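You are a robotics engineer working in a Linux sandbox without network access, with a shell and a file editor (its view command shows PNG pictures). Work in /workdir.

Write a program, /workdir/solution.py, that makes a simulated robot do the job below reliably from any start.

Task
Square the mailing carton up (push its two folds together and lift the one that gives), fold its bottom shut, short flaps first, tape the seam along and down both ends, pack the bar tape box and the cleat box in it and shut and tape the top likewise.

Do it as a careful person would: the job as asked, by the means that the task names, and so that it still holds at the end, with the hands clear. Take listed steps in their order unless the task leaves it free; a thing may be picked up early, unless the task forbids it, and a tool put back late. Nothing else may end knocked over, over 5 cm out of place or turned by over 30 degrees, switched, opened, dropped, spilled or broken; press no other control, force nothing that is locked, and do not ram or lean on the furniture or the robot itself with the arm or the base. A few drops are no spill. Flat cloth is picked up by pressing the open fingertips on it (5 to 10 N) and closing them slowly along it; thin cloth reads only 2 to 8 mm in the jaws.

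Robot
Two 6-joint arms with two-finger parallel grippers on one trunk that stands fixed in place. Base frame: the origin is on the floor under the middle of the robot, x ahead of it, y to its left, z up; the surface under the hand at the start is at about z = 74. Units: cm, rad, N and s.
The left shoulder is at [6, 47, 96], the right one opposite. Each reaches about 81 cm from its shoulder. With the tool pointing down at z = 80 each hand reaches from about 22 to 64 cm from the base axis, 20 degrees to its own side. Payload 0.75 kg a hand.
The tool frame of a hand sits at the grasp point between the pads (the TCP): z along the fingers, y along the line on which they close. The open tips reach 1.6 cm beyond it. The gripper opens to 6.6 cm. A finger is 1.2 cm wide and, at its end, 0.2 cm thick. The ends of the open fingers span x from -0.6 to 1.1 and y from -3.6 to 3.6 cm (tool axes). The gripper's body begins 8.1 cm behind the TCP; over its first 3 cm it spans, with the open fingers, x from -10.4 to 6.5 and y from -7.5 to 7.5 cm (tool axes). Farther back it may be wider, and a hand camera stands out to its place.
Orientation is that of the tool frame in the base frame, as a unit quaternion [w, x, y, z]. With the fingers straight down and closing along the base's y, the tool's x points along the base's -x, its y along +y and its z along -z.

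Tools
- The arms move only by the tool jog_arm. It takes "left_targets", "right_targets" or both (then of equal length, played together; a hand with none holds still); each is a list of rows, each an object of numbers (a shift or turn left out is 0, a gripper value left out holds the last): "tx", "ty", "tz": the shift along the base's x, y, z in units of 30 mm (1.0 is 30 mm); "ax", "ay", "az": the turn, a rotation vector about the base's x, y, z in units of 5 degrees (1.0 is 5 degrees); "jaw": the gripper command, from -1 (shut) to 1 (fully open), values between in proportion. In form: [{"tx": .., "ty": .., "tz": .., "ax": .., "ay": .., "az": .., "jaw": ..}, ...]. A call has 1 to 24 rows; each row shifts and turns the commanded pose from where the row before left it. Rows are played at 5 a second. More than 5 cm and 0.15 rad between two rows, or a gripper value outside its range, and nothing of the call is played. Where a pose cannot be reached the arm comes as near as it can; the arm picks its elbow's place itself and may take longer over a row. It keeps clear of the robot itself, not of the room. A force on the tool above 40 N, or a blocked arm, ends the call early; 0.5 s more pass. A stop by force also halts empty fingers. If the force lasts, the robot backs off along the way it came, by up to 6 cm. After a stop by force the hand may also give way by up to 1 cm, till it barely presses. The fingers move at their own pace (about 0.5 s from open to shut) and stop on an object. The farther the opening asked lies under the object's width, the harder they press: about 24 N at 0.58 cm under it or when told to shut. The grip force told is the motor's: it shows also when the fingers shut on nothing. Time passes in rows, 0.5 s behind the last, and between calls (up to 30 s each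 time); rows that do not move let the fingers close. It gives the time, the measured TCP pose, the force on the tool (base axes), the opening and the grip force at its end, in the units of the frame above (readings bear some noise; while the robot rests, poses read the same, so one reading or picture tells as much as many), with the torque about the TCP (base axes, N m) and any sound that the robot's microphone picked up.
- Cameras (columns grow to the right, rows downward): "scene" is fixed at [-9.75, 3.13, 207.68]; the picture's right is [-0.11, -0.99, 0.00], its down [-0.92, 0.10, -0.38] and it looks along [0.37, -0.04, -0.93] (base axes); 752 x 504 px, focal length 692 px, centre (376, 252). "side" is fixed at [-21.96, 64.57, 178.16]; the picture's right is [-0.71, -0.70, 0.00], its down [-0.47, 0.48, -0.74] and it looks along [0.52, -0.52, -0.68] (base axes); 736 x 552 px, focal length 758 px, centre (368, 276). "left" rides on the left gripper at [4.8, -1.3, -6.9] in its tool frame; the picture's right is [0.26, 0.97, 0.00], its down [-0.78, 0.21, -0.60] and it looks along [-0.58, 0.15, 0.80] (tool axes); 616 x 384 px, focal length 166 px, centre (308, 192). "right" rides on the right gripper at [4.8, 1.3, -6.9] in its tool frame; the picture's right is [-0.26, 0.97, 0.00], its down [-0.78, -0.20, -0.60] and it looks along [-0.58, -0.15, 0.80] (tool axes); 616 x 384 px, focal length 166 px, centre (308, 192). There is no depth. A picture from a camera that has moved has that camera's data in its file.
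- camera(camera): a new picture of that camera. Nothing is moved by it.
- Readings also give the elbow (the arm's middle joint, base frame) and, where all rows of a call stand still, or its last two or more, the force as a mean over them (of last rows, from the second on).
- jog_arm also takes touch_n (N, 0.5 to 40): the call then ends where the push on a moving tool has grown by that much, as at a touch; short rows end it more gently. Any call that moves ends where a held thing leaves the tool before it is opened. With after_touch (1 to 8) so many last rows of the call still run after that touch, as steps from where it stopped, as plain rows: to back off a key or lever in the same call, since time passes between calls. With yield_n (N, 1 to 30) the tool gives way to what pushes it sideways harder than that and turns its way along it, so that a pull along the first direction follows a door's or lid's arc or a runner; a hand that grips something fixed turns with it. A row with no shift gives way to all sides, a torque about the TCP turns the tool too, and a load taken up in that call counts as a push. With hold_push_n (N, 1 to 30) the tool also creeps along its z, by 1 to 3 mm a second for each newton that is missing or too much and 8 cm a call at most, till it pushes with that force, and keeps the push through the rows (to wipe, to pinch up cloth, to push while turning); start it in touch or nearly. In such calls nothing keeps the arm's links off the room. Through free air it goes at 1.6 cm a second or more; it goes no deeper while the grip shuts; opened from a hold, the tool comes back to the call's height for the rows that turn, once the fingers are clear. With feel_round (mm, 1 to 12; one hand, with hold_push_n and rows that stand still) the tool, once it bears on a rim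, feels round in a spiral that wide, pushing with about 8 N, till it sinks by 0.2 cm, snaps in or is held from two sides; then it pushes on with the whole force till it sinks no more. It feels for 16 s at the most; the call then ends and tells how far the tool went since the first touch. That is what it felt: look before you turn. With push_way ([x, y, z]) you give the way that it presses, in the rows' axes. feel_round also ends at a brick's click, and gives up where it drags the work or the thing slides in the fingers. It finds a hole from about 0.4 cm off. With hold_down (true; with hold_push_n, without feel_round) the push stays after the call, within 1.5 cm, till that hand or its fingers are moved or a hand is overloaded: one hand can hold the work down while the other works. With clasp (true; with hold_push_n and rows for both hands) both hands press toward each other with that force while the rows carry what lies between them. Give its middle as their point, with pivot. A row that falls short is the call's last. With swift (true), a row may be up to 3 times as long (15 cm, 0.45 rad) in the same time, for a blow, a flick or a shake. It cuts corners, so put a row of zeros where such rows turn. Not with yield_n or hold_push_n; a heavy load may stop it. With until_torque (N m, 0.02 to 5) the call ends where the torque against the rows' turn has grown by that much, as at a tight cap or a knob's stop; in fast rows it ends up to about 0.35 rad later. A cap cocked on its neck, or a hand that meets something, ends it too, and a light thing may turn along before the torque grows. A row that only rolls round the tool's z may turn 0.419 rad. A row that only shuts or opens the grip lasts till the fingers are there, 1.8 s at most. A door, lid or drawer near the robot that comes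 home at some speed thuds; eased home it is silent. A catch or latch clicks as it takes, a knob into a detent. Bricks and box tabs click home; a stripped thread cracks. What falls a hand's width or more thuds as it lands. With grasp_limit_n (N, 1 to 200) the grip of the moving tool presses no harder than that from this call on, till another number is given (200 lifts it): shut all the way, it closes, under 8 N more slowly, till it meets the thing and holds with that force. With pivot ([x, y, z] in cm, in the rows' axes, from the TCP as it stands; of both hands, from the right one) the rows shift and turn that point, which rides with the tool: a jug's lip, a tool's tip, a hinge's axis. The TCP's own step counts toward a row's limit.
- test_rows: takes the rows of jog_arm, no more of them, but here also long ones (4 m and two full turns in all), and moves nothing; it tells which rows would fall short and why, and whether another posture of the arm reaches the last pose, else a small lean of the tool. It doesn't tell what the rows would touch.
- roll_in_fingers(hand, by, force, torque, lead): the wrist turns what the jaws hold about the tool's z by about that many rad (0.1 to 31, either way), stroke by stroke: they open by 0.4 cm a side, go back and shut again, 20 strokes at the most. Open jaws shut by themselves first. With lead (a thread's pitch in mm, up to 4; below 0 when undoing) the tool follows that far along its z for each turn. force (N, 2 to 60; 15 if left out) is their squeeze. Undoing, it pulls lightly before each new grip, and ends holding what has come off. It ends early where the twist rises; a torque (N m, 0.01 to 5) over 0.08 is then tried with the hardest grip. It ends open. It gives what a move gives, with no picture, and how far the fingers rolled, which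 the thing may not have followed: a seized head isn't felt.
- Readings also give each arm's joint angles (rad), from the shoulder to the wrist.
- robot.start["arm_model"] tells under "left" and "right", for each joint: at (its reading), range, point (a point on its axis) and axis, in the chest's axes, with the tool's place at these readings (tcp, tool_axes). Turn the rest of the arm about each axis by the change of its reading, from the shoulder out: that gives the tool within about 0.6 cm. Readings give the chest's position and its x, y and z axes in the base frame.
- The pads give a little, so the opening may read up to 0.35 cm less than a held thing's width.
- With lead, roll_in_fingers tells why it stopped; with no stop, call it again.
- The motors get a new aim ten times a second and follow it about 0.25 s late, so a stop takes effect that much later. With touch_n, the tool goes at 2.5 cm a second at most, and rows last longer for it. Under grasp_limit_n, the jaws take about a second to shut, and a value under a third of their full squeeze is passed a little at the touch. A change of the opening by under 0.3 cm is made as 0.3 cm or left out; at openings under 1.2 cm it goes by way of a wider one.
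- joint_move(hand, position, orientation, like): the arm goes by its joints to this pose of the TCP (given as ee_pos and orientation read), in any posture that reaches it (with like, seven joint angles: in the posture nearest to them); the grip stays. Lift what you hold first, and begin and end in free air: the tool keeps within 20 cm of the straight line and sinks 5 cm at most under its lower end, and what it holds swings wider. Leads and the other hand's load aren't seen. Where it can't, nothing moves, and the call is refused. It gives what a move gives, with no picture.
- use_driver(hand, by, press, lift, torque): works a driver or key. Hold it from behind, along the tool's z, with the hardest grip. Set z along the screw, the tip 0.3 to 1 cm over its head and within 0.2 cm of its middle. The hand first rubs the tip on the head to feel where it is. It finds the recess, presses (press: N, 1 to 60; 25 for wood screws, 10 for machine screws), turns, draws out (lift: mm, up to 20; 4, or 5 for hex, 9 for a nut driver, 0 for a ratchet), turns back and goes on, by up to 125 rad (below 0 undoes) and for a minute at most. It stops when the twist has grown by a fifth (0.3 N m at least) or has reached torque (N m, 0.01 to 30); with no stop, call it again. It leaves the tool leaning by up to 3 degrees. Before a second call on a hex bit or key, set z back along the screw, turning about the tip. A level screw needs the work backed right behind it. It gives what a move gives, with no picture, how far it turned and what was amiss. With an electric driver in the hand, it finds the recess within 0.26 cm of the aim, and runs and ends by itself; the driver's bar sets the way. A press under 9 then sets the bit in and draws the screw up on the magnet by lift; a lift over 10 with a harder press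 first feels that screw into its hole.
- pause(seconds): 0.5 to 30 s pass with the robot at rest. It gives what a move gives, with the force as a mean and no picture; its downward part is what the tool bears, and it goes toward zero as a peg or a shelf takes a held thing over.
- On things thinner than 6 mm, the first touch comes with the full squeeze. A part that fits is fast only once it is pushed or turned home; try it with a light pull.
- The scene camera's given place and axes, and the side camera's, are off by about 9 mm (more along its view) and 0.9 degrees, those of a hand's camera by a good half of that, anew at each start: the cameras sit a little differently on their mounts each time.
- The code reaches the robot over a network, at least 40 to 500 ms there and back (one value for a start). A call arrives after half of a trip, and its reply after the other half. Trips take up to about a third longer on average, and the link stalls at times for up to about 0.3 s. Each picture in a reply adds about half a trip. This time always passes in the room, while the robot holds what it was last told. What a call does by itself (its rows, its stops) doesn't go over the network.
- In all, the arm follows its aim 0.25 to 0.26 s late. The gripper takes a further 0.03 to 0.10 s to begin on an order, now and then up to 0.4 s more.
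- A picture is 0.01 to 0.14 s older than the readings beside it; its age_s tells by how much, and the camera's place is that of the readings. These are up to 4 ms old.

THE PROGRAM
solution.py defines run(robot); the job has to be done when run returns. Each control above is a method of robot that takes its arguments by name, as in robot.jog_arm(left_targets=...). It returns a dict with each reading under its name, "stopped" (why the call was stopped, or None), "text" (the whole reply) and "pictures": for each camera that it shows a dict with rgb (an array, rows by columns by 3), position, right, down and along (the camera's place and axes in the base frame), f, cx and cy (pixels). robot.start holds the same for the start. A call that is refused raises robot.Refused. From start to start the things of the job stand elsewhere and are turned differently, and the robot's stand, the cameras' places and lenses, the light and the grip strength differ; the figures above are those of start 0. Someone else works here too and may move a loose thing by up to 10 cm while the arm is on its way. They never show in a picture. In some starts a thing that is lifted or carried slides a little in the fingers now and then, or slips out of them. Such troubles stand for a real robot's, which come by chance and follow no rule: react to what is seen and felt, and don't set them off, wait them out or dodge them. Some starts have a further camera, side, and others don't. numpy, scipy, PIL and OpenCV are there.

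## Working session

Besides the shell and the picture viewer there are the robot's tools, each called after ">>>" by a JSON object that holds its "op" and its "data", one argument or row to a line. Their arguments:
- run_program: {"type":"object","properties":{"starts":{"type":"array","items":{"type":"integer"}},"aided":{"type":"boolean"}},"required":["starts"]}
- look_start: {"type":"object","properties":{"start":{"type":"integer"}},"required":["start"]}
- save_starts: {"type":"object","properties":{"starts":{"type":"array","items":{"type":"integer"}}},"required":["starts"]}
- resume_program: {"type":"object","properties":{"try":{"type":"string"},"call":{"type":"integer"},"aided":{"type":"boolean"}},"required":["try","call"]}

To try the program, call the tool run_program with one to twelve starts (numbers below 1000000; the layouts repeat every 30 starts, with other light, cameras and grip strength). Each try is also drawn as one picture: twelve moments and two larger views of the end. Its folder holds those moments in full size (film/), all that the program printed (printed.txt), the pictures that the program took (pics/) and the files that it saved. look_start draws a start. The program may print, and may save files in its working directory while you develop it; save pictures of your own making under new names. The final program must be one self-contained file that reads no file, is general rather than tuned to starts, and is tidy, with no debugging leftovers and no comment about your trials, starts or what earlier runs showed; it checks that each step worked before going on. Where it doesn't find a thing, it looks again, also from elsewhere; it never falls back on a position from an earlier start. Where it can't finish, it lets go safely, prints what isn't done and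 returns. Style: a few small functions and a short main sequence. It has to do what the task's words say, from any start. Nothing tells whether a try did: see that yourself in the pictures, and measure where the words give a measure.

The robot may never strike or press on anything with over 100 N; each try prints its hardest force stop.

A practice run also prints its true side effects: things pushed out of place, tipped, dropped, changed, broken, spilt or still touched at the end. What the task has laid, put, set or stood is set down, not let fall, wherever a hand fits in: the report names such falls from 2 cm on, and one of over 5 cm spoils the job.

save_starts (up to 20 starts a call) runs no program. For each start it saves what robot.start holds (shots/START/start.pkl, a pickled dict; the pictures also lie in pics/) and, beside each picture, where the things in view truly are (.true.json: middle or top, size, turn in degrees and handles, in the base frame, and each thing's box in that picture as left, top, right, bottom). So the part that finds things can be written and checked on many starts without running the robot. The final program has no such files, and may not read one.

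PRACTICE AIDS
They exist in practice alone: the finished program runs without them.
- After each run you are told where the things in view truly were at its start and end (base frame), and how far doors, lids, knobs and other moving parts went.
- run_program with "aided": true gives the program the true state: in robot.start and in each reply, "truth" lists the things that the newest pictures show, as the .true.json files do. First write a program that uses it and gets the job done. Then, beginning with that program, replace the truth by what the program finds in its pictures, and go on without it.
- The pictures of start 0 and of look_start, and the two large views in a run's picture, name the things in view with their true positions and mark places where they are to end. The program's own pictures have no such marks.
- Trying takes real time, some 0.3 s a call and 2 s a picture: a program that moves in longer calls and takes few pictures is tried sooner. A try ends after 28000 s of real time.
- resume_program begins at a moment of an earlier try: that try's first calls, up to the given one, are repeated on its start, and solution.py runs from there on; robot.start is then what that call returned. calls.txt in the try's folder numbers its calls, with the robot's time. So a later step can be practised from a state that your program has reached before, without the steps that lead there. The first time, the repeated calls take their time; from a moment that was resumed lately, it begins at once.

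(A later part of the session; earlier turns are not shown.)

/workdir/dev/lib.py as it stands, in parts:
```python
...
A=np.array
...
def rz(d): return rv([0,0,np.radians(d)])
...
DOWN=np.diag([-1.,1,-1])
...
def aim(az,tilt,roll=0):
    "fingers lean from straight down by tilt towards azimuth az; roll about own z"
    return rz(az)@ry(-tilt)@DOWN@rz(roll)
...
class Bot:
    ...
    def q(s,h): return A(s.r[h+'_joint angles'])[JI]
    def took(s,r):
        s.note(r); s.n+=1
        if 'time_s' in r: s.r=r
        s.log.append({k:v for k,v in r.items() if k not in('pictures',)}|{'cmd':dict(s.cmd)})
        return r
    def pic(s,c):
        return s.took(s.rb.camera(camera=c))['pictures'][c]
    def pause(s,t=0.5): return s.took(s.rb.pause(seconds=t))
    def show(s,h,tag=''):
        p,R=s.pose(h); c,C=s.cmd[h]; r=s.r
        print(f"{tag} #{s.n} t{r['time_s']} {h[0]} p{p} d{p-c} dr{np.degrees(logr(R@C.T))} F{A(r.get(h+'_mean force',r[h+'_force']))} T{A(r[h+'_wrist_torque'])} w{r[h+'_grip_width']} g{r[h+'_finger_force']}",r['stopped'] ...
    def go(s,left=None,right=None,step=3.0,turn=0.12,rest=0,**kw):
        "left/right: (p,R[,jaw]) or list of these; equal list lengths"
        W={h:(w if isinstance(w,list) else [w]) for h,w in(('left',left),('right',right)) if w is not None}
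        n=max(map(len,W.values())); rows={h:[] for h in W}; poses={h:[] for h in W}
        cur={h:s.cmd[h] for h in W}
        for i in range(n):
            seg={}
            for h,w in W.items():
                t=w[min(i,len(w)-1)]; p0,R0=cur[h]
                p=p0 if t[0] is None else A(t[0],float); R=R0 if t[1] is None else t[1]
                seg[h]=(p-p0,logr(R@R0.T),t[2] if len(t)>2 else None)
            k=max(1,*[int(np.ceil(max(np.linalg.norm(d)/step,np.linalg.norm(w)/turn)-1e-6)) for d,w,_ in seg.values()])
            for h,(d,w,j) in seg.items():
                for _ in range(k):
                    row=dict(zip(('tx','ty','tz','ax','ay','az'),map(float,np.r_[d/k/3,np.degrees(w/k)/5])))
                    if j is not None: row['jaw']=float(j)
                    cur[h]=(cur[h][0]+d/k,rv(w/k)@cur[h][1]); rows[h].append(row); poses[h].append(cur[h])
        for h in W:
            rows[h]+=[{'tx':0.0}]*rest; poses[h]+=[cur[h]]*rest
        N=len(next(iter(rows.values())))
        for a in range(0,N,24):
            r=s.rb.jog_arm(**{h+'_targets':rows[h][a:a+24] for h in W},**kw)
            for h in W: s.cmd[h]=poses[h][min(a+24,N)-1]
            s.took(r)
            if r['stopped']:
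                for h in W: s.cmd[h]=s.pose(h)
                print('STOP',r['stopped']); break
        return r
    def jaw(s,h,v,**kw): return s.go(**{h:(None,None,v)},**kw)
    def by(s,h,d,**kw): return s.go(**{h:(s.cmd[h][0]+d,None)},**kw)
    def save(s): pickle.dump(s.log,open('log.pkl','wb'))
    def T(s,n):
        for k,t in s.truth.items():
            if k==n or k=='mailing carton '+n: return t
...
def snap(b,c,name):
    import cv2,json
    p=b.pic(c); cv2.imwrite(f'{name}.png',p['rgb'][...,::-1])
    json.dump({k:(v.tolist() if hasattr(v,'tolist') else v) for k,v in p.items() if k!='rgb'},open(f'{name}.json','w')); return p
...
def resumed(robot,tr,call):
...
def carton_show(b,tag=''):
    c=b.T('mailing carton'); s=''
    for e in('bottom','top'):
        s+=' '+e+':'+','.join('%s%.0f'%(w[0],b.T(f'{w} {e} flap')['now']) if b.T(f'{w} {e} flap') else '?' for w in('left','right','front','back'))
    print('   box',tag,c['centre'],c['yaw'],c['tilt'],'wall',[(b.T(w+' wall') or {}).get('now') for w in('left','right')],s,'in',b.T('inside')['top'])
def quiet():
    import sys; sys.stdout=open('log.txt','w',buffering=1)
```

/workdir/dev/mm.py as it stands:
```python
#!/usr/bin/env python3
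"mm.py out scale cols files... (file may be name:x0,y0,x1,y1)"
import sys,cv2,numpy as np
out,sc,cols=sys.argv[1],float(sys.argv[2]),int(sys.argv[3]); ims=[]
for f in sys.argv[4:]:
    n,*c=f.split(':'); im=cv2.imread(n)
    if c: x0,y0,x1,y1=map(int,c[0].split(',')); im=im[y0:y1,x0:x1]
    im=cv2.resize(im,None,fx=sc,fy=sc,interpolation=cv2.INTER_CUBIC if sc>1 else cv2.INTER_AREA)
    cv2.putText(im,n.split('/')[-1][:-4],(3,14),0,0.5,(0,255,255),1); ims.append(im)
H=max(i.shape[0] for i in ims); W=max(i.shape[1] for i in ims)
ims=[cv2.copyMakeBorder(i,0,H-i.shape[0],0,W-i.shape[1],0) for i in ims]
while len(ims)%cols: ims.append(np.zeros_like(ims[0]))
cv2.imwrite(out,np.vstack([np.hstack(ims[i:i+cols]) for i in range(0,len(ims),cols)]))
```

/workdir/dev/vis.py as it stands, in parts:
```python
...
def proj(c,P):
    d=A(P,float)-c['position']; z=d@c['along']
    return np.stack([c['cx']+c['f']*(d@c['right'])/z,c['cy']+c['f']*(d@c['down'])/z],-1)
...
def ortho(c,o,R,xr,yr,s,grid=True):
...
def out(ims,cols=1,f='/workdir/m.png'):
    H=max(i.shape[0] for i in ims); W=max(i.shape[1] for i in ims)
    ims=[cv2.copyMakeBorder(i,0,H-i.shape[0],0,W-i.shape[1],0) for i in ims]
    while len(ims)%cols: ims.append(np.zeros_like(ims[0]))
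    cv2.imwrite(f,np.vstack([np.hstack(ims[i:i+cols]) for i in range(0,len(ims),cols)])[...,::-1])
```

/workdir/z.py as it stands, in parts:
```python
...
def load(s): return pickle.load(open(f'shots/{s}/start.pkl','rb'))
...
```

View /workdir/m.png

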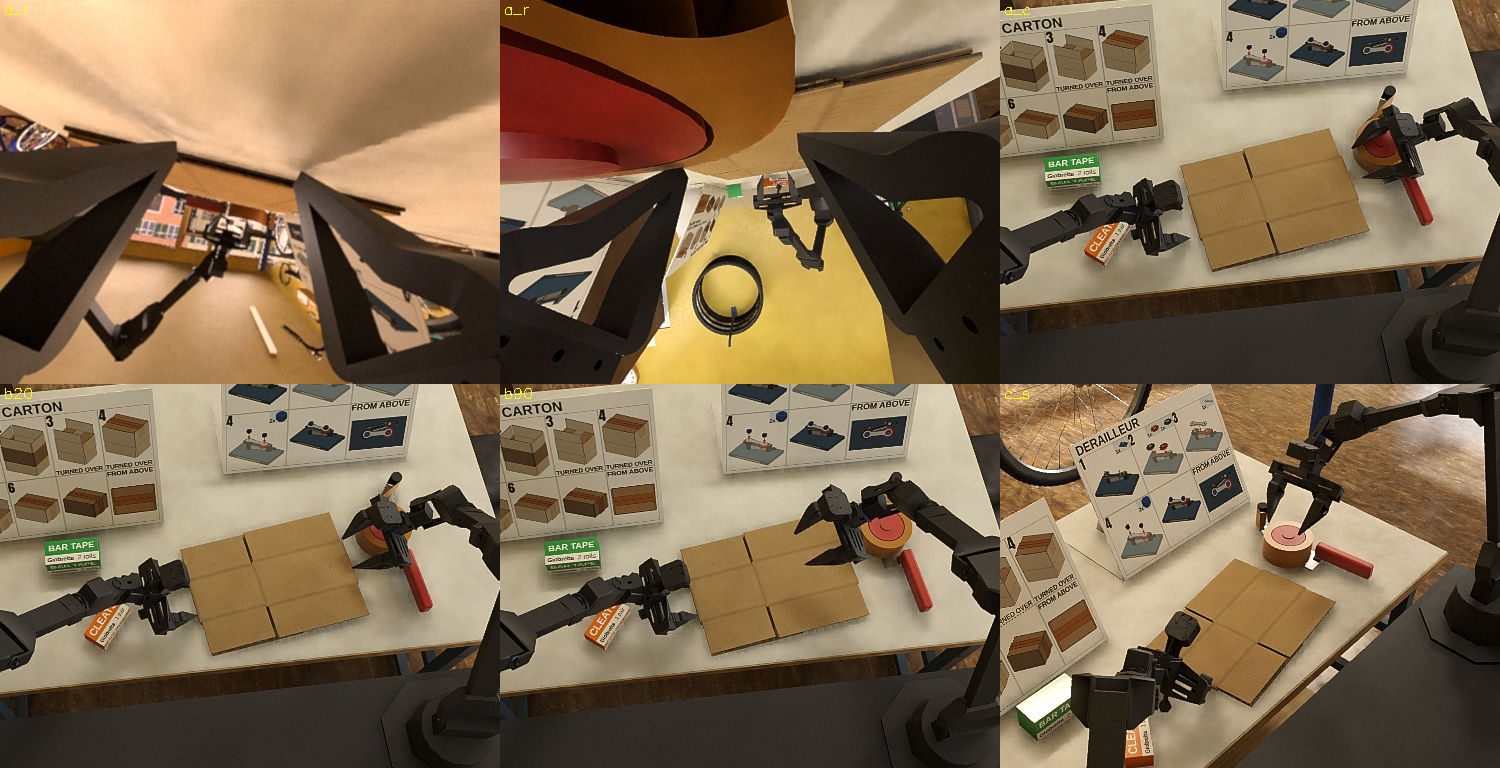

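```bash
cd /workdir/dev; cat > top.py <<'E'
from vis import *
ims=[]
for s in range(30):
    st=pickle.load(open(f'../shots/{s}/start.pkl','rb'))
    c=st['pictures']['scene']
    im=ortho(c,A([0,0,74.]),rz(-90),(-60,90),(10,85),2.5,False)
    for x in range(20,85,10):
        for y in range(-80,61,20): cv2.circle(im,(int((-y+60)*2.5),int((85-x)*2.5)),2 if y==0 or x==40 else 1,(0,0,255),-1)
    cv2.putText(im,str(s),(3,14),0,0.5,(255,255,0),2); ims.append(im)
    if s<30: print(s,c['position'].round(0),c['f'],end='; ')
out(ims,4)
E
python3 top.py
```

```text
0 [-10.   3. 208.] 692.4; 1 [ 49.  -3. 191.] 542.9; 2 [ 42.  26. 194.] 692.4; 3 [ 23.  13. 175.] 692.4; 4 [ 14.  -7. 175.] 599.2; 5 [ 43.  -0. 192.] 616.0; 6 [ 28. -14. 175.] 541.1; 7 [  3.  16. 205.] 692.4; 8 [ 15.  36. 190.] 597.0; 9 [ 33.  19. 172.] 692.3; 10 [ 20.   7. 189.] 692.4; 11 [ 28. -11. 175.] 673.3; 12 [ 20.  16. 172.] 692.4; 13 [ 17.  25. 186.] 692.4; 14 [ 31.  -9. 176.] 479.8; 15 [ 26.   5. 179.] 562.7; 16 [ 40.  -5. 180.] 692.4; 17 [ 60.  -4. 173.] 603.6; 18 [ 14.  25. 187.] 569.7; 19 [ 20.  34. 187.] 692.4; 20 [ 27.   9. 174.] 692.4; 21 [ 19. -36. 171.] 511.5; 22 [ 12.  -7. 175.] 692.4; 23 [ 10.  27. 182.] 553.6; 24 [  7.  18. 199.] 692.4; 25 [ 58.  19. 193.] 642.0; 26 [ 28.  -7. 179.] 513.4; 27 [ 21.  -8. 168.] 612.2; 28 [ 23.  21. 175.] 692.4; 29 [ 11.  14. 188.] 573.9; 
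```

View /workdir/m.png

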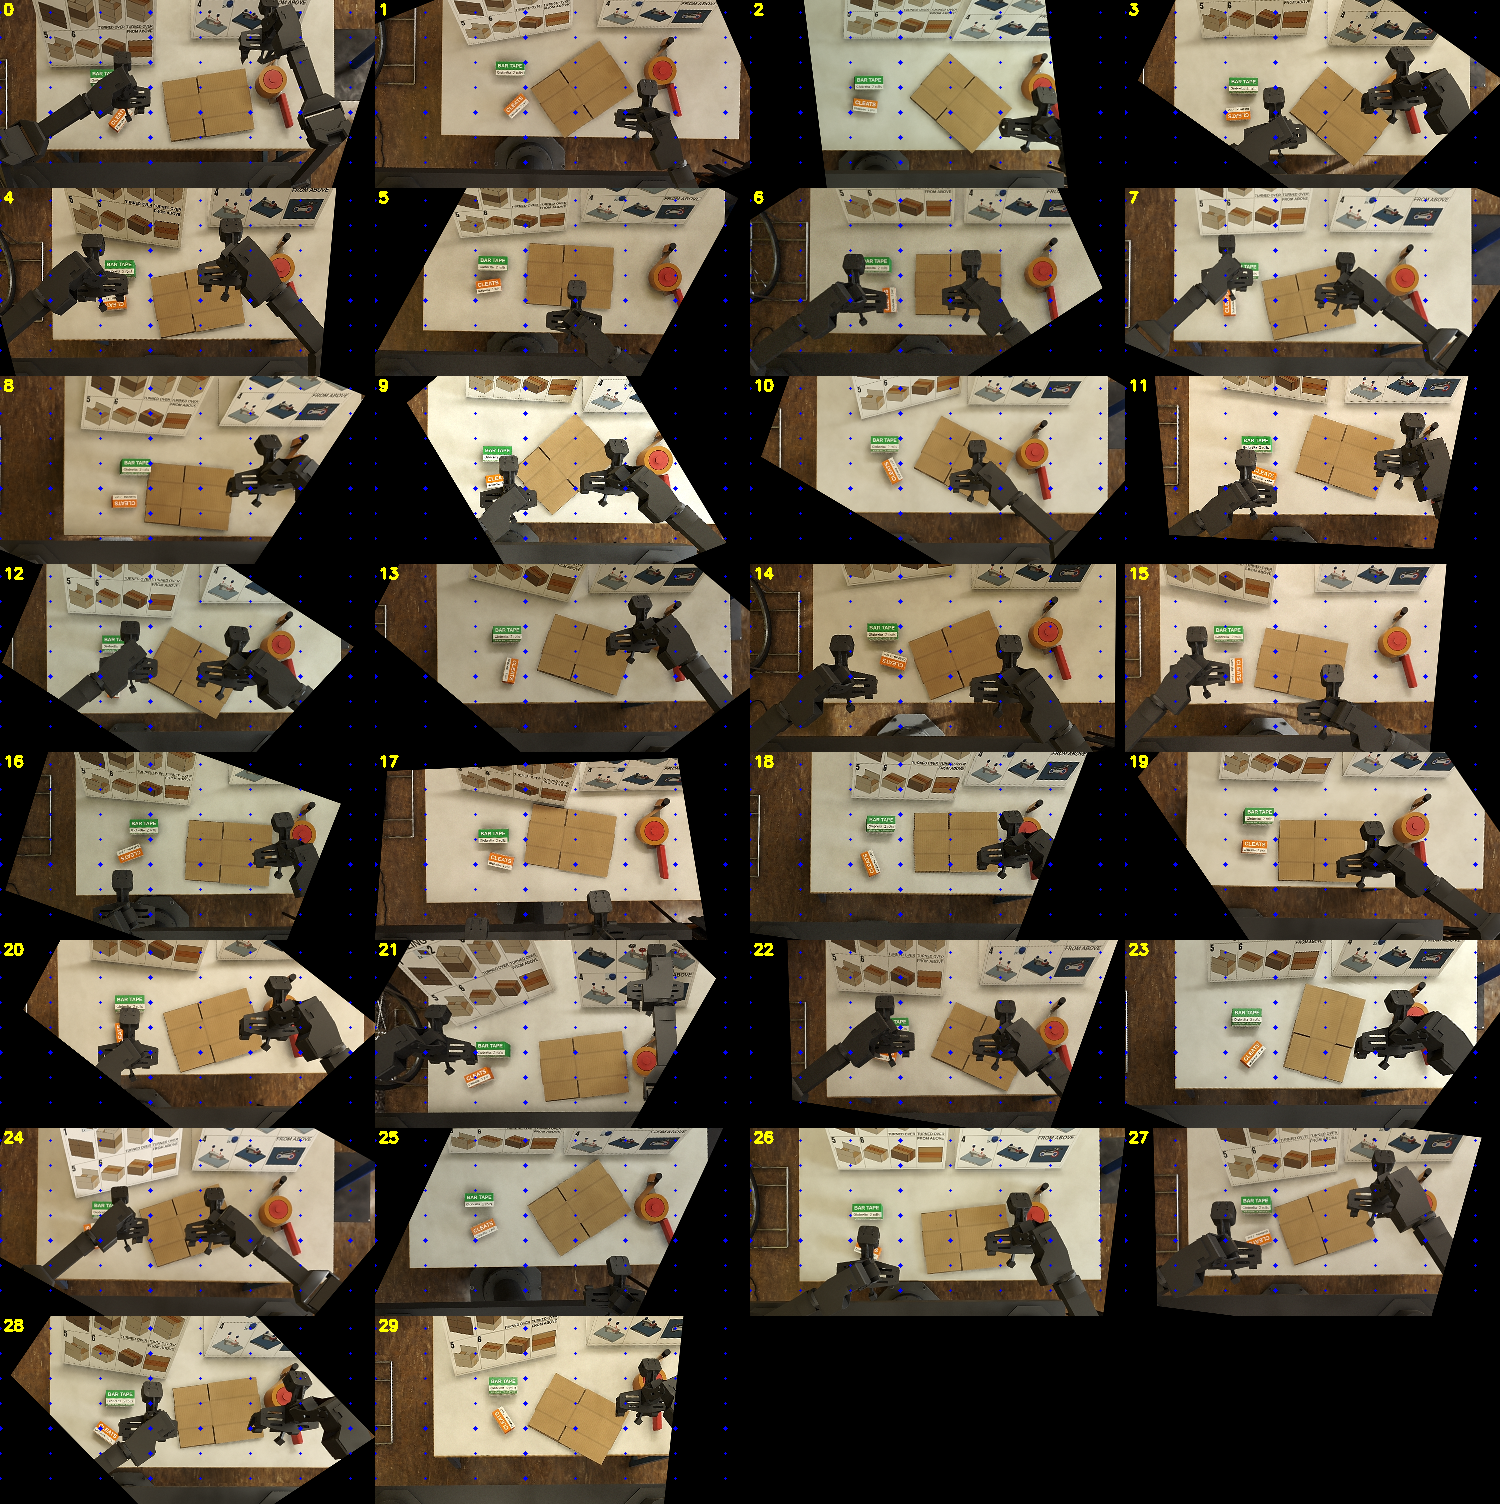

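```bash
cd /workdir
cat >> dev/lib.py <<'E'
class Stop(Exception): pass
def wrap(a,p=360): return (a+p/2)%p-p/2
def main(fn):
    def run(robot):
        quiet(); B=[]
        try: fn(robot,B)
        except Stop as e: print('STOPPED',e)
        finally: B[0].save()
    return run
E
sed -i "s/print('STOP',r\['stopped'\]); break/print('STOP',r['stopped'][:90])\n                if 'touch_n' not in kw: raise Stop()\n                break/" dev/lib.py
cat > dev/st1.py <<'E'
from lib import *
def move_box(b,name,xy,yaw=0):
    t=b.T(name); c=A(t['centre']); a=wrap(t['yaw']+30,180)-30; p=A([c[0],c[1],75.9 if c[2]<76 else 76.8]); up=A([0,0,9])
    b.go(left=(p+up,rz(a)@DOWN,1)); b.go(left=(p,None),step=1.5); b.jaw('left',-1,rest=4,grasp_limit_n=10); b.show('left')
    b.go(left=[(p+up,None),(A([*xy,p[2]])+up,rz(yaw)@DOWN)]); b.go(left=([*xy,p[2]+0.2],None),step=1.5); b.jaw('left',1,rest=2); b.by('left',up); print(b.T(name))
def drag(b,xy,yaw):
    c=b.T('mailing carton'); C=rz(c['yaw']); p=A([*c['centre'][:2],76.0])+C@[6,0,0]; q=A([*xy,76.0])+rz(yaw)@[6,0,0]
    b.go(right=(p+[0,0,8],rz(c['yaw']+90)@DOWN,1)); b.go(right=(p-[0,0,1],None),step=1.5); b.show('right')
    b.go(right=(q-[0,0,1],rz(yaw+90)@DOWN),step=1.2,turn=0.05); b.show('right'); b.by('right',[0,0,8]); carton_show(b)
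E
cat > solution.py <<'E'
import sys; sys.path.insert(0,'/workdir/dev')
from st1 import *
@main
def run(robot,B):
    b=Bot(robot); B.append(b)
    move_box(b,'cleat box',(33,36)); move_box(b,'bar tape box',(47,36))
    drag(b,(42,-3),-90); b.pic('scene')
    c=b.T('mailing carton'); C=rz(c['yaw']); o=A([*c['centre'][:2],74.0]); yaw=c['yaw']
    def tip(P,R): return (o+C@A(P,float)-R[:,2]*1.6,R)
    RL=aim(yaw,48); RR=aim(yaw+180,45)
    b.go(left=(*tip([-12,0,10],RL),1),right=(*tip([26,0,12],RR),1)); 
    b.go(left=tip([-11.5,0,0.5],RL),right=tip([25.5,0,0.4],RR),step=1.5); b.show('left'); b.show('right'); print(b.q('left'),b.q('right'))
    snap(b,'left','a_l');snap(b,'right','a_r');snap(b,'scene','a_c')
    b.go(left=tip([-10.3,0,0.5],RL),right=tip([23.2,0,0.4],RR),step=0.5); b.show('left'); b.show('right'); carton_show(b)
    for a in (5,10,20,35,50,70,90,100):
        t=np.radians(a); r=13.2 if a<15 else 12.7
        b.go(right=tip([10+r*np.cos(t),0,0.4+r*np.sin(t)],RR),step=0.7); b.show('right',a); carton_show(b)
        if a in(20,90): snap(b,'scene',f'b{a}')
    b.go(right=tip([20,0,16],RR),step=1); carton_show(b)
    for i in range(3): b.pause(3); carton_show(b)
    snap(b,'scene','c_c'); snap(b,'side','c_s')
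E
```

```text
(no output)
```

>>> {"op": "run_program", "data": {
  "starts": [0],
  "aided": true
}}

```text
start 0: the program ran to its end; ended at 86 s after 41 calls; force stops 0; side effects: none; picture: runs/010_start0/film.png
truly, at the start (base frame, cm): mailing carton middle [41.3, -16.9, 74.2], turned -82.0 degrees; bar tape box middle [52.0, 17.0, 76.5], turned -90.0 degrees; mailing carton inside top [36.9, -17.6, 81.3], turned -82.0 degrees; cleat box middle [36.8, 11.1, 75.5], turned -38.0 degrees; mailing carton back wall middle [43.4, -30.7, 75.1], turned to 178.0 degrees (shut 90.0, open 0.0); mailing carton back top flap middle [52.0, -29.5, 75.1], turned to 0.0 degrees (shut 90.0, open 0.0); mailing carton back bottom flap middle [34.9, -32.0, 75.1], turned to 0.0 degrees (shut 90.0, open 0.0); red tape gun middle [47.2, -49.8, 76.9], turned 15.0 degrees; mailing carton front top flap middle [49.9, -15.6, 74.2], turned to 0.0 degrees (shut 90.0, open 0.0); mailing carton left wall middle [40.9, -13.9, 74.8], turned to 2.0 degrees (shut 90.0, open 0.0); mailing carton left top flap middle [49.1, -12.7, 74.8], turned to 0.0 degrees (shut 90.0, open 0.0); mailing carton front bottom flap middle [32.8, -18.2, 74.2], turned to 0.0 degrees (shut 90.0, open 0.0); mailing carton left bottom flap middle [32.8, -15.1, 74.8], turned to 0.0 degrees (shut 90.0, open 0.0); derailleur leaflet middle [78.9, -38.0, 87.3], turned -90.0 degrees
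truly, at the end (base frame, cm): mailing carton middle [43.6, -4.4, 74.2], turned -89.0 degrees; bar tape box middle [47.1, 36.2, 76.5], turned 1.0 degrees; mailing carton inside top [39.1, -4.5, 81.3], turned -89.0 degrees; cleat box middle [33.3, 36.2, 75.5], turned -1.0 degrees; mailing carton left wall middle [43.5, -1.3, 74.8], turned to 2.0 degrees (shut 90.0, open 0.0); mailing carton left bottom flap middle [35.2, -1.6, 74.8], turned to 0.0 degrees (shut 90.0, open 0.0); mailing carton left top flap middle [51.7, -1.1, 74.8], turned to 0.0 degrees (shut 90.0, open 0.0); mailing carton front bottom flap middle [34.9, -4.6, 74.2], turned to 0.0 degrees (shut 90.0, open 0.0); mailing carton front top flap middle [52.2, -4.1, 74.2], turned to 0.0 degrees (shut 90.0, open 0.0); mailing carton back wall middle [43.9, -18.3, 75.1], turned to 178.0 degrees (shut 90.0, open 0.0); mailing carton back top flap middle [52.6, -18.1, 75.1], turned to 0.0 degrees (shut 90.0, open 0.0); mailing carton back bottom flap middle [35.3, -18.6, 75.1], turned to 0.0 degrees (shut 90.0, open 0.0); carton leaflet middle [68.0, 18.4, 87.3], turned -89.0 degrees; red tape gun middle [47.2, -49.8, 76.9], turned 15.0 degrees; derailleur leaflet middle [78.9, -38.0, 87.3], turned -90.0 degrees
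truly, parts that move: mailing carton back wall turns from 90 (shut) to 0 (open) degrees: 178 at the start, 178 to 178 on the way, 178 at the end; mailing carton back top flap turns from 90 (shut) to 0 (open) degrees: 0 at the start, 0 to 0 on the way, 0 at the end; mailing carton back bottom flap turns from 90 (shut) to 0 (open) degrees: 0 at the start, 0 to 0 on the way, 0 at the end; mailing carton front top flap turns from 90 (shut) to 0 (open) degrees: 0 at the start, 0 to 0 on the way, 0 at the end; mailing carton left wall turns from 90 (shut) to 0 (open) degrees: 2 at the start, 2 to 2 on the way, 2 at the end; mailing carton left top flap turns from 90 (shut) to 0 (open) degrees: 0 at the start, 0 to 0 on the way, 0 at the end; mailing carton front bottom flap turns from 90 (shut) to 0 (open) degrees: 0 at the start, 0 to 0 on the way, 0 at the end; mailing carton left bottom flap turns from 90 (shut) to 0 (open) degrees: 0 at the start, 0 to 0 on the way, 0 at the end
```

```bash
cd $(/workdir/dev/last); pwd; cat log.txt | cut -c1-130;  ../../dev/mm.py /workdir/m.png 1 3 a_l.png:60,0,560,384 a_r.png:60,0,560,384 a_c.png:150,50,650,434 b20.png:150,50,650,434 b90.png:150,50,650,434 c_s.png:150,50,650,434
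```

```text
/workdir/runs/010_start0
 #3 t7.5 l p[36.44 11.37 76.26] d[-0.36  0.27  0.36] dr[-0.76  0.62 -0.07] F[ 0.43 -1.1   3.56] T[ 0.15  0.   -0.01] w4.7 g8.5  
{'name': 'cleat box', 'centre': [33.3, 36.2, 75.5], 'size': [9.5, 4.8, 3.0], 'yaw': -1.0, 'tilt': 0, 'foot_top_z': [74.0, 77.0]}
 #10 t24.6 l p[51.76 17.29 76.8 ] d[-0.24  0.29  0.  ] dr[-0.24  2.03  0.16] F[ 1.35 -0.3   2.6 ] T[ 0.    0.1  -0.08] w5.1 g8.7  
{'name': 'bar tape box', 'centre': [47.1, 36.2, 76.5], 'size': [11.0, 5.2, 5.0], 'yaw': 1.0, 'tilt': 0, 'foot_top_z': [74.0, 79.0]
 #16 t38.5 r p[ 42.19 -23.08  76.81] d[ 0.05 -0.24  1.81] dr[ 0.29 -0.9  -0.09] F[-11.   -8.1  26.8] T[-0.99  0.4  -0.14] w6.61 g0
 #17 t41.8 r p[ 43.88 -10.8   76.79] d[ 1.88 -1.8   1.79] dr[ 0.   -1.95 -1.15] F[-0.9 -9.9 17.1] T[-0.72  0.13  0.09] w6.61 g0.1 
   box  [43.5, -4.6, 74.2] -88.0 0 wall [2.0, None]  bottom:l0,?,f0,b0 top:l0,?,f0,b0 in [39.1, -4.7, 81.3]
 #21 t50.2 l p[42.68  8.69 76.08] d[-0.38  0.61  0.51] dr[-0.08  1.46 -0.7 ] F[-7.4  8.1 11.6] T[ 0.09 -0.1   0.12] w6.55 g0.0  
 #21 t50.2 r p[ 43.85 -31.51  76.07] d[-0.58 -0.29  0.54] dr[0.85 1.63 0.25] F[-6.  -1.4  4. ] T[0.   0.13 0.1 ] w6.61 g0.0  
[ 0.57  0.78  1.71  1.42  0.69 -2.16] [ 0.03  0.68  1.93  1.08  0.95 -2.42]
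 #25 t53.8 l p[43.49  8.07 76.07] d[0.39 1.19 0.5 ] dr[-0.18  1.17  0.05] F[-6.   9.4  9.3] T[-0.05 -0.17  0.05] w6.55 g0.0  
 #25 t53.8 r p[ 43.81 -29.28  75.95] d[-0.54 -0.36  0.42] dr[0.85 1.35 0.48] F[-4.7 -1.5  3.7] T[0.06 0.02 0.18] w6.61 g0.1  
   box  [43.5, -4.5, 74.2] -88.0 0 wall [2.0, 2.0]  bottom:l0,r-0,f0,b0 top:l0,?,f0,b0 in [39.1, -4.6, 81.4]
5 #26 t55.0 r p[ 43.69 -29.04  76.23] d[-0.66 -0.17 -0.45] dr[0.76 2.28 0.17] F[ 0.8 -0.6 -5.1] T[-0.1  -0.13 -0.1 ] w6.61 g0.1  
   box  [43.6, -4.4, 74.2] -89.0 0 wall [2.0, 2.0]  bottom:l0,r-0,f0,b0 top:l0,?,f0,b0 in [39.1, -4.5, 81.3]
10 #27 t56.3 r p[ 43.93 -28.91  77.48] d[-0.41 -0.19 -0.34] dr[0.77 1.91 0.19] F[ 5.  -0.3 -5.8] T[-0.03 -0.12 -0.07] w6.61 g0.0  
   box  [43.6, -4.4, 74.2] -89.0 0 wall [2.0, 2.0]  bottom:l0,r-0,f0,b0 top:l0,?,f0,b0 in [39.1, -4.5, 81.3]
20 #28 t58.0 r p[ 44.02 -27.79  79.63] d[-0.28 -0.14 -0.25] dr[0.77 1.76 0.13] F[ 7.  -0.3 -6.7] T[-0.02 -0.16 -0.09] w6.61 g0.0  
   box  [43.6, -4.4, 74.2] -89.0 0 wall [2.0, 2.0]  bottom:l0,r-0,f0,b0 top:l0,?,f0,b0 in [39.1, -4.5, 81.3]
35 #30 t60.4 r p[ 43.7  -26.39  82.24] d[-0.55 -0.27 -0.58] dr[0.65 2.47 0.33] F[ 0.7  0.  -5.3] T[-0.01 -0.12 -0.09] w6.61 g0.2  
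   box  [43.6, -4.4, 74.2] -89.0 0 wall [2.0, 2.0]  bottom:l0,r-0,f0,b0 top:l0,?,f0,b0 in [39.1, -4.5, 81.3]
50 #31 t62.3 r p[ 43.56 -24.16  84.61] d[-0.61 -0.28 -0.65] dr[0.43 2.6  0.22] F[-0.4 -0.9 -5.8] T[ 0.01 -0.13 -0.08] w6.61 g0.0  
   box  [43.6, -4.4, 74.2] -89.0 0 wall [2.0, 2.0]  bottom:l0,r-0,f0,b0 top:l0,?,f0,b0 in [39.1, -4.5, 81.3]
70 #32 t64.6 r p[ 43.48 -20.38  86.74] d[-0.56 -0.31 -0.73] dr[0.21 2.68 0.43] F[ 0.1 -0.9 -4.2] T[ 0.14 -0.02  0.09] w6.61 g0.1  
   box  [43.6, -4.4, 74.2] -89.0 0 wall [2.0, 2.0]  bottom:l0,r-0,f0,b0 top:l0,?,f0,b0 in [39.1, -4.5, 81.3]
90 #33 t66.8 r p[ 43.54 -16.02  88.37] d[-0.35 -0.3   0.14] dr[0.49 1.56 0.4 ] F[-7.2 -3.3  0.3] T[0.13 0.05 0.05] w6.61 g0.1  
   box  [43.6, -4.4, 74.2] -89.0 0 wall [2.0, 2.0]  bottom:l0,r-0,f0,b0 top:l0,?,f0,b0 in [39.1, -4.5, 81.3]
100 #35 t69.1 r p[ 43.55 -13.85  88.01] d[-0.26 -0.33 -0.03] dr[0.31 1.31 0.56] F[-6.8 -4.2  2. ] T[-0.05 -0.03  0.14] w6.61 g0.1 
   box  [43.6, -4.4, 74.2] -89.0 0 wall [2.0, 2.0]  bottom:l0,r-0,f0,b0 top:l0,?,f0,b0 in [39.1, -4.5, 81.3]
   box  [43.6, -4.4, 74.2] -89.0 0 wall [2.0, 2.0]  bottom:l0,r-0,f0,b0 top:l0,?,f0,b0 in [39.1, -4.5, 81.3]
   box  [43.6, -4.4, 74.2] -89.0 0 wall [2.0, 2.0]  bottom:l0,r-0,f0,b0 top:l0,?,f0,b0 in [39.1, -4.5, 81.3]
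   box  [43.6, -4.4, 74.2] -89.0 0 wall [2.0, 2.0]  bottom:l0,r-0,f0,b0 top:l0,?,f0,b0 in [39.1, -4.5, 81.3]
   box  [43.6, -4.4, 74.2] -89.0 0 wall [2.0, 2.0]  bottom:l0,r-0,f0,b0 top:l0,?,f0,b0 in [39.1, -4.5, 81.3]
```

View /workdir/m.png

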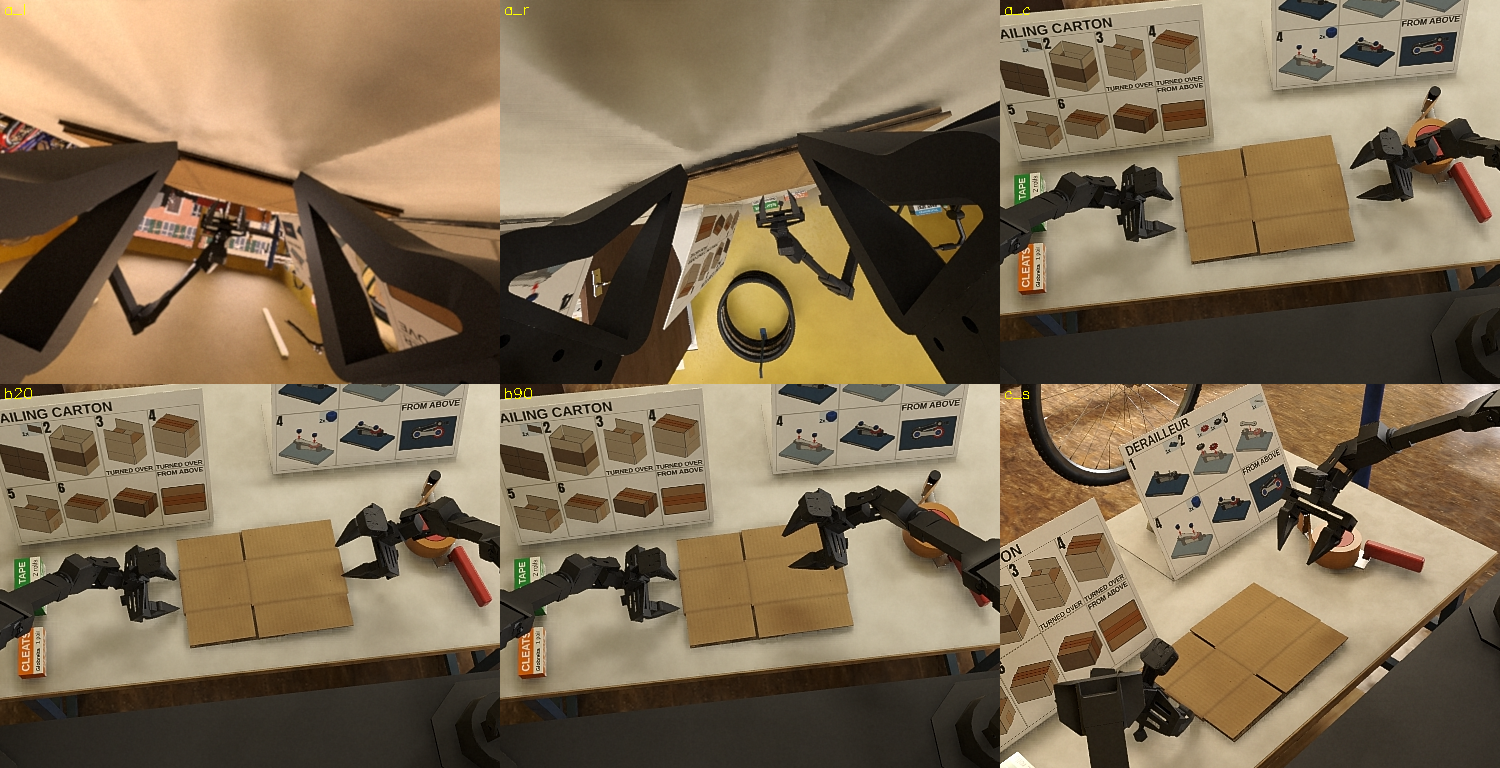

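```bash
cd /workdir; cat >> dev/lib.py <<'E'
def tipat(P,R,x=-0.6,y=0): return (A(P,float)-R@[x,y,1.6],R)
E
cat > solution.py <<'E'
import sys; sys.path.insert(0,'/workdir/dev')
from st1 import *
@main
def run(robot,B):
    b=resumed(robot,'010',19); B.append(b)
    c=b.T('mailing carton'); C=rz(c['yaw']); o=A([*c['centre'][:2],74.0]); yaw=c['yaw']
    def tip(P,R,x=-0.6): return tipat(o+C@A(P,float),R,x)
    RL=aim(yaw,48); RR=aim(yaw+180,15)
    b.go(left=(*tip([-12,0,10],RL),1),right=(*tip([26,0,12],RR),1)); 
    b.go(left=tip([-11.5,0,0.0],RL,1.1),right=tip([26.5,0,0.],RR,1.1),step=1.5); b.show('left'); b.show('right')
    b.go(left=tip([-10.,0,0.1],RL,1.1),right=tip([23.5,0,0.1],RR,1.1),step=0.5); b.show('left'); b.show('right'); carton_show(b)
    b.go(right=tip([22.,0,0.7],RR),step=0.5); b.show('left'); b.show('right'); carton_show(b)
    for a in (5,10,20,35,50,70,90,100):
        t=np.radians(a); r=12
        b.go(right=tip([10+r*np.cos(t),0,0.7+r*np.sin(t)],RR),step=0.7); b.show('right',a); carton_show(b)
        if a in(20,90): snap(b,'side',f'b{a}')
    b.go(right=tip([20,0,16],RR),step=1); carton_show(b)
    for i in range(3): b.pause(3); carton_show(b)
    snap(b,'scene','c_c'); snap(b,'side','c_s')
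E
```

```text
(no output)
```

>>> {"op": "resume_program", "data": {
  "try": "010_start0",
  "call": 19,
  "aided": true
}}

```text
start 0: the program ran to its end; ended at 84 s after 20 calls; force stops 0; side effects: mail carton left is still touched; picture: runs/011_start0/film.png
truly, at the start (base frame, cm): mailing carton middle [41.3, -16.9, 74.2], turned -82.0 degrees; bar tape box middle [52.0, 17.0, 76.5], turned -90.0 degrees; mailing carton inside top [36.9, -17.6, 81.3], turned -82.0 degrees; cleat box middle [36.8, 11.1, 75.5], turned -38.0 degrees; mailing carton back wall middle [43.4, -30.7, 75.1], turned to 178.0 degrees (shut 90.0, open 0.0); mailing carton back top flap middle [52.0, -29.5, 75.1], turned to 0.0 degrees (shut 90.0, open 0.0); mailing carton back bottom flap middle [34.9, -32.0, 75.1], turned to 0.0 degrees (shut 90.0, open 0.0); red tape gun middle [47.2, -49.8, 76.9], turned 15.0 degrees; mailing carton front top flap middle [49.9, -15.6, 74.2], turned to 0.0 degrees (shut 90.0, open 0.0); mailing carton left wall middle [40.9, -13.9, 74.8], turned to 2.0 degrees (shut 90.0, open 0.0); mailing carton left top flap middle [49.1, -12.7, 74.8], turned to 0.0 degrees (shut 90.0, open 0.0); mailing carton front bottom flap middle [32.8, -18.2, 74.2], turned to 0.0 degrees (shut 90.0, open 0.0); mailing carton left bottom flap middle [32.8, -15.1, 74.8], turned to 0.0 degrees (shut 90.0, open 0.0); derailleur leaflet middle [78.9, -38.0, 87.3], turned -90.0 degrees
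truly, at the end (base frame, cm): mailing carton middle [44.2, -5.1, 74.2], turned -86.0 degrees; bar tape box middle [47.1, 36.2, 76.5], turned 1.0 degrees; mailing carton inside top [39.8, -5.4, 81.3], turned -86.0 degrees; cleat box middle [33.3, 36.2, 75.5], turned -1.0 degrees; mailing carton left wall middle [44.0, -2.1, 74.8], turned to 2.0 degrees (shut 90.0, open 0.0); mailing carton left bottom flap middle [35.8, -2.7, 74.8], turned to 0.1 degrees (shut 90.0, open 0.0); mailing carton left top flap middle [52.2, -1.5, 74.8], turned to 0.1 degrees (shut 90.0, open 0.0); mailing carton front bottom flap middle [35.6, -5.7, 74.2], turned to 0.0 degrees (shut 90.0, open 0.0); mailing carton front top flap middle [52.8, -4.5, 74.2], turned to 0.0 degrees (shut 90.0, open 0.0); mailing carton right wall middle [45.4, -22.1, 74.4], turned to 2.0 degrees (shut 90.0, open 0.0); mailing carton back wall middle [45.2, -19.1, 75.1], turned to 178.0 degrees (shut 90.0, open 0.0); mailing carton right bottom flap middle [37.2, -22.6, 74.4], turned to 0.1 degrees (shut 90.0, open 0.0); mailing carton back bottom flap middle [36.6, -19.7, 75.0], turned to 0.2 degrees (shut 90.0, open 0.0); mailing carton right top flap middle [53.7, -21.5, 74.4], turned to 0.1 degrees (shut 90.0, open 0.0); mailing carton back top flap middle [53.8, -18.4, 75.0], turned to 0.2 degrees (shut 90.0, open 0.0); red tape gun middle [47.2, -49.8, 76.9], turned 15.0 degrees
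truly, parts that move: mailing carton back wall turns from 90 (shut) to 0 (open) degrees: 178 at the start, 178 to 178 on the way, 178 at the end; mailing carton back top flap turns from 90 (shut) to 0 (open) degrees: 0 at the start, 0 to 0.2 on the way, 0.2 at the end; mailing carton back bottom flap turns from 90 (shut) to 0 (open) degrees: 0 at the start, 0 to 0.2 on the way, 0.2 at the end; mailing carton front top flap turns from 90 (shut) to 0 (open) degrees: 0 at the start, 0 to 0 on the way, 0 at the end; mailing carton left wall turns from 90 (shut) to 0 (open) degrees: 2 at the start, 2 to 2 on the way, 2 at the end; mailing carton left top flap turns from 90 (shut) to 0 (open) degrees: 0 at the start, 0 to 0.1 on the way, 0.1 at the end; mailing carton front bottom flap turns from 90 (shut) to 0 (open) degrees: 0 at the start, 0 to 0 on the way, 0 at the end; mailing carton left bottom flap turns from 90 (shut) to 0 (open) degrees: 0 at the start, 0 to 0.1 on the way, 0.1 at the end
```

```bash
cd $(/workdir/dev/last); pwd; cat log.txt | cut -c1-110;  ../../dev/mm.py /workdir/m.png 1 4 b20.png:200,100,600,434 b90.png:200,100,600,434 c_s.png:200,100,600,434 c_c.png:200,50,600,384
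```

```text
/workdir/runs/011_start0
 #21 t50.2 l p[42.73  8.06 76.11] d[-0.35  0.71  0.22] dr[-0.02  2.03 -0.42] F[-5.6  4.4  6.3] T[ 0.05  0.04 -
 #21 t50.2 r p[ 44.37 -30.93  76.38] d[-0.03 -0.49  0.55] dr[ 0.92  1.09 -0.22] F[1.4 0.1 3.1] T[-0.05  0.02 -
 #22 t52.5 l p[43.43  7.27 76.1 ] d[0.29 1.42 0.11] dr[0.06 1.65 0.11] F[-5.8  8.4  7.1] T[-0.08 -0.04  0.01] 
 #22 t52.5 r p[ 44.14 -28.76  76.1 ] d[-0.16 -1.32  0.17] dr[ 0.5   1.56 -0.73] F[-8.1 -6.5  2.5] T[-0.03 -0.1
   box  [43.6, -4.1, 74.2] -90.0 0 wall [2.0, None]  bottom:l0,?,f0,b0 top:l0,?,f0,b0 in [39.2, -4.2, 81.3]
 #23 t53.6 l p[43.47  7.25 76.1 ] d[0.33 1.4  0.11] dr[0.06 1.65 0.11] F[-6.4  9.7  6.2] T[-0.08 -0.06  0.07] 
 #23 t53.6 r p[ 44.11 -28.77  76.1 ] d[-0.19 -1.19  0.01] dr[ 0.5   1.74 -0.87] F[-5.8 -5.7  1.8] T[-0.01 -0.1
   box  [43.6, -4.2, 74.2] -90.0 0 wall [2.0, None]  bottom:l0,?,f0,b0 top:l0,?,f0,b0 in [39.2, -4.2, 81.3]
5 #24 t54.9 r p[ 43.72 -28.81  76.22] d[-0.58 -1.28 -0.92] dr[ 0.16  2.88 -0.88] F[ 0.1 -3.  -4.9] T[ 0.   -0.
   box  [43.7, -4.2, 74.2] -90.0 0 wall [2.0, None]  bottom:l0,?,f0,b0 top:l0,?,f0,b0 in [39.2, -4.2, 81.3]
10 #25 t56.1 r p[ 43.81 -28.77  77.22] d[-0.49 -1.37 -0.95] dr[ 0.06  2.97 -0.96] F[ 1.3 -4.6 -5.9] T[-0.02 -0
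   box  [43.7, -4.2, 74.4] -90.0 2 wall [2.0, None]  bottom:l0,?,f0,b0 top:l0,?,f0,b0 in [39.2, -4.0, 81.6]
20 #26 t57.6 r p[ 43.98 -28.64  79.19] d[-0.3  -1.78 -1.  ] dr[-0.01  2.96 -1.53] F[-0.2 -5.1 -4.6] T[-0.01 -0
   box  [43.7, -4.2, 75.0] -90.0 5 wall [2.0, None]  bottom:l0,?,f0,b0 top:l0,?,f0,b0 in [39.3, -3.6, 82.2]
35 #28 t60.1 r p[ 44.51 -28.14  81.95] d[ 0.28 -2.73 -1.02] dr[-0.5   2.93 -2.59] F[-0.8 -9.8 -4. ] T[-0.03 -0
   box  [43.8, -4.1, 75.8] -89.0 10 wall [2.0, None]  bottom:l0,?,f0,b0 top:l0,?,f0,b0 in [39.4, -3.0, 82.9]
50 #29 t62.0 r p[ 45.09 -27.48  84.04] d[ 0.94 -4.18 -1.24] dr[-1.4   2.96 -3.57] F[  1.  -15.8  -1.6] T[-0.06
   box  [44.1, -3.9, 76.5] -88.0 13 wall [2.0, None]  bottom:l0,?,f0,b0 top:l0,?,f0,b0 in [39.6, -2.4, 83.4]
70 #30 t64.0 r p[ 43.54 -20.15  86.81] d[-0.49 -0.46 -0.56] dr[0.17 2.23 0.34] F[-4.2 -2.6 -2.2] T[ 0.09 -0.03
   box  [44.2, -5.0, 74.2] -86.0 0 wall [2.0, None]  bottom:l0,?,f0,b0 top:l0,?,f0,b0 in [39.8, -5.4, 81.3]
90 #31 t66.1 r p[ 43.73 -16.18  87.85] d[-0.15 -0.59 -0.24] dr[0.5  1.77 0.11] F[-7.6 -6.7 -0.1] T[ 0.11 -0.04
   box  [44.2, -5.0, 74.2] -86.0 0 wall [2.0, None]  bottom:l0,?,f0,b0 top:l0,?,f0,b0 in [39.8, -5.4, 81.3]
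100 #33 t68.2 r p[ 43.69 -14.09  87.76] d[-0.12 -0.59 -0.15] dr[0.34 1.61 0.09] F[-8.5 -6.2  0.2] T[ 0.11 -0.0
   box  [44.2, -5.1, 74.2] -86.0 0 wall [2.0, None]  bottom:l0,?,f0,b0 top:l0,?,f0,b0 in [39.8, -5.4, 81.3]
   box  [44.2, -5.1, 74.2] -86.0 0 wall [2.0, None]  bottom:l0,?,f0,b0 top:l0,?,f0,b0 in [39.8, -5.4, 81.3]
   box  [44.2, -5.1, 74.2] -86.0 0 wall [2.0, None]  bottom:l0,?,f0,b0 top:l0,?,f0,b0 in [39.8, -5.4, 81.3]
   box  [44.2, -5.1, 74.2] -86.0 0 wall [2.0, None]  bottom:l0,?,f0,b0 top:l0,?,f0,b0 in [39.8, -5.4, 81.3]
   box  [44.2, -5.1, 74.2] -86.0 0 wall [2.0, None]  bottom:l0,?,f0,b0 top:l0,?,f0,b0 in [39.8, -5.4, 81.3]
```

View /workdir/m.png

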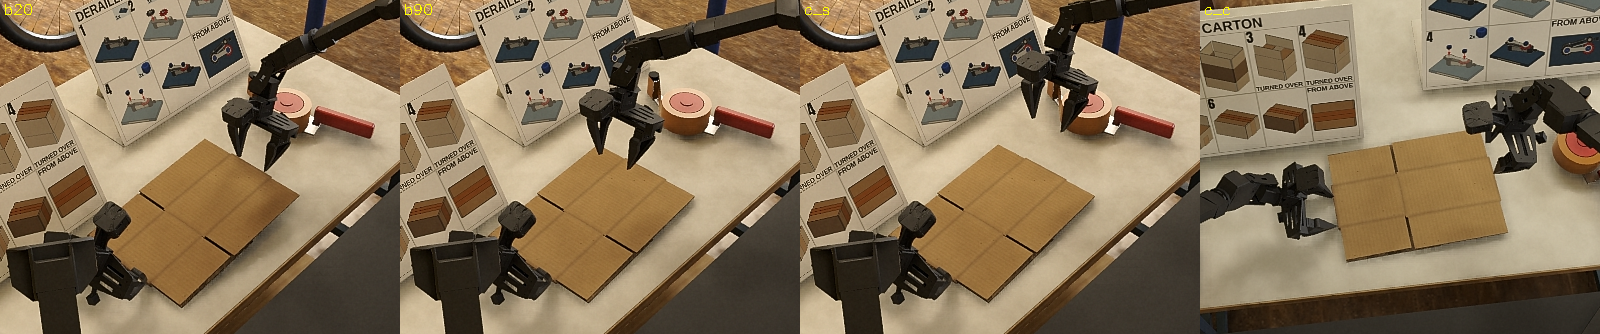

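```bash
cd /workdir; cat > solution.py <<'E'
import sys; sys.path.insert(0,'/workdir/dev')
from st1 import *
@main
def run(robot,B):
    b=resumed(robot,'011',26); B.append(b)
    for i in range(8):
        b.go(left=(b.cmd['left'][0]+[0,-0.7,0],None),right=(b.cmd['right'][0]+[0,0.8,0],None),step=0.4,rest=2); b.show('left');b.show('right'); carton_show(b)
        if b.T('left wall')['now']>10: break
    snap(b,'scene','c_c'); snap(b,'side','c_s')
E
```

```text
(no output)
```

>>> {"op": "resume_program", "data": {
  "try": "011_start0",
  "call": 26,
  "aided": true
}}

```text
start 0: the program ran to its end; ended at 72 s after 10 calls; force stops 0; side effects: mail carton left is still touched; picture: runs/012_start0/film.png
truly, at the start (base frame, cm): mailing carton middle [41.3, -16.9, 74.2], turned -82.0 degrees; bar tape box middle [52.0, 17.0, 76.5], turned -90.0 degrees; mailing carton inside top [36.9, -17.6, 81.3], turned -82.0 degrees; cleat box middle [36.8, 11.1, 75.5], turned -38.0 degrees; mailing carton back wall middle [43.4, -30.7, 75.1], turned to 178.0 degrees (shut 90.0, open 0.0); mailing carton back top flap middle [52.0, -29.5, 75.1], turned to 0.0 degrees (shut 90.0, open 0.0); mailing carton back bottom flap middle [34.9, -32.0, 75.1], turned to 0.0 degrees (shut 90.0, open 0.0); red tape gun middle [47.2, -49.8, 76.9], turned 15.0 degrees; mailing carton front top flap middle [49.9, -15.6, 74.2], turned to 0.0 degrees (shut 90.0, open 0.0); mailing carton left wall middle [40.9, -13.9, 74.8], turned to 2.0 degrees (shut 90.0, open 0.0); mailing carton left top flap middle [49.1, -12.7, 74.8], turned to 0.0 degrees (shut 90.0, open 0.0); mailing carton front bottom flap middle [32.8, -18.2, 74.2], turned to 0.0 degrees (shut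 90.0, open 0.0); mailing carton left bottom flap middle [32.8, -15.1, 74.8], turned to 0.0 degrees (shut 90.0, open 0.0); derailleur leaflet middle [78.9, -38.0, 87.3], turned -90.0 degrees
truly, at the end (base frame, cm): bar tape box middle [47.1, 36.2, 76.5], turned 1.0 degrees; mailing carton inside top [39.4, -10.4, 81.3], turned -88.0 degrees; cleat box middle [33.3, 36.2, 75.5], turned -1.0 degrees; mailing carton back wall middle [44.2, -24.2, 75.1], turned to 178.0 degrees (shut 90.0, open 0.0); mailing carton left wall middle [43.7, -7.2, 74.8], turned to 2.0 degrees (shut 90.0, open 0.0); mailing carton back top flap middle [52.9, -24.0, 75.0], turned to 0.1 degrees (shut 90.0, open 0.0); mailing carton back bottom flap middle [35.6, -24.5, 75.0], turned to 0.1 degrees (shut 90.0, open 0.0); mailing carton left bottom flap middle [35.5, -7.5, 74.8], turned to 0.0 degrees (shut 90.0, open 0.0); mailing carton left top flap middle [52.0, -7.0, 74.8], turned to 0.0 degrees (shut 90.0, open 0.0); mailing carton front bottom flap middle [35.2, -10.5, 74.2], turned to 0.0 degrees (shut 90.0, open 0.0); mailing carton front top flap middle [52.4, -10.0, 74.2], turned to 0.0 degrees (shut 90.0, open 0.0); red tape gun middle [47.2, -49.8, 76.9], turned 15.0 degrees; carton leaflet middle [68.0, 18.4, 87.3], turned -89.0 degrees; derailleur leaflet middle [78.9, -38.0, 87.3], turned -90.0 degrees
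truly, parts that move: mailing carton back wall turns from 90 (shut) to 0 (open) degrees: 178 at the start, 178 to 178 on the way, 178 at the end; mailing carton back top flap turns from 90 (shut) to 0 (open) degrees: 0 at the start, 0 to 0.1 on the way, 0.1 at the end; mailing carton back bottom flap turns from 90 (shut) to 0 (open) degrees: 0 at the start, 0 to 0.1 on the way, 0.1 at the end; mailing carton front top flap turns from 90 (shut) to 0 (open) degrees: 0 at the start, 0 to 0 on the way, 0 at the end; mailing carton left wall turns from 90 (shut) to 0 (open) degrees: 2 at the start, 2 to 2 on the way, 2 at the end; mailing carton left top flap turns from 90 (shut) to 0 (open) degrees: 0 at the start, 0 to 0 on the way, 0 at the end; mailing carton front bottom flap turns from 90 (shut) to 0 (open) degrees: 0 at the start, 0 to 0 on the way, 0 at the end; mailing carton left bottom flap turns from 90 (shut) to 0 (open) degrees: 0 at the start, 0 to 0 on the way, 0 at the end
```

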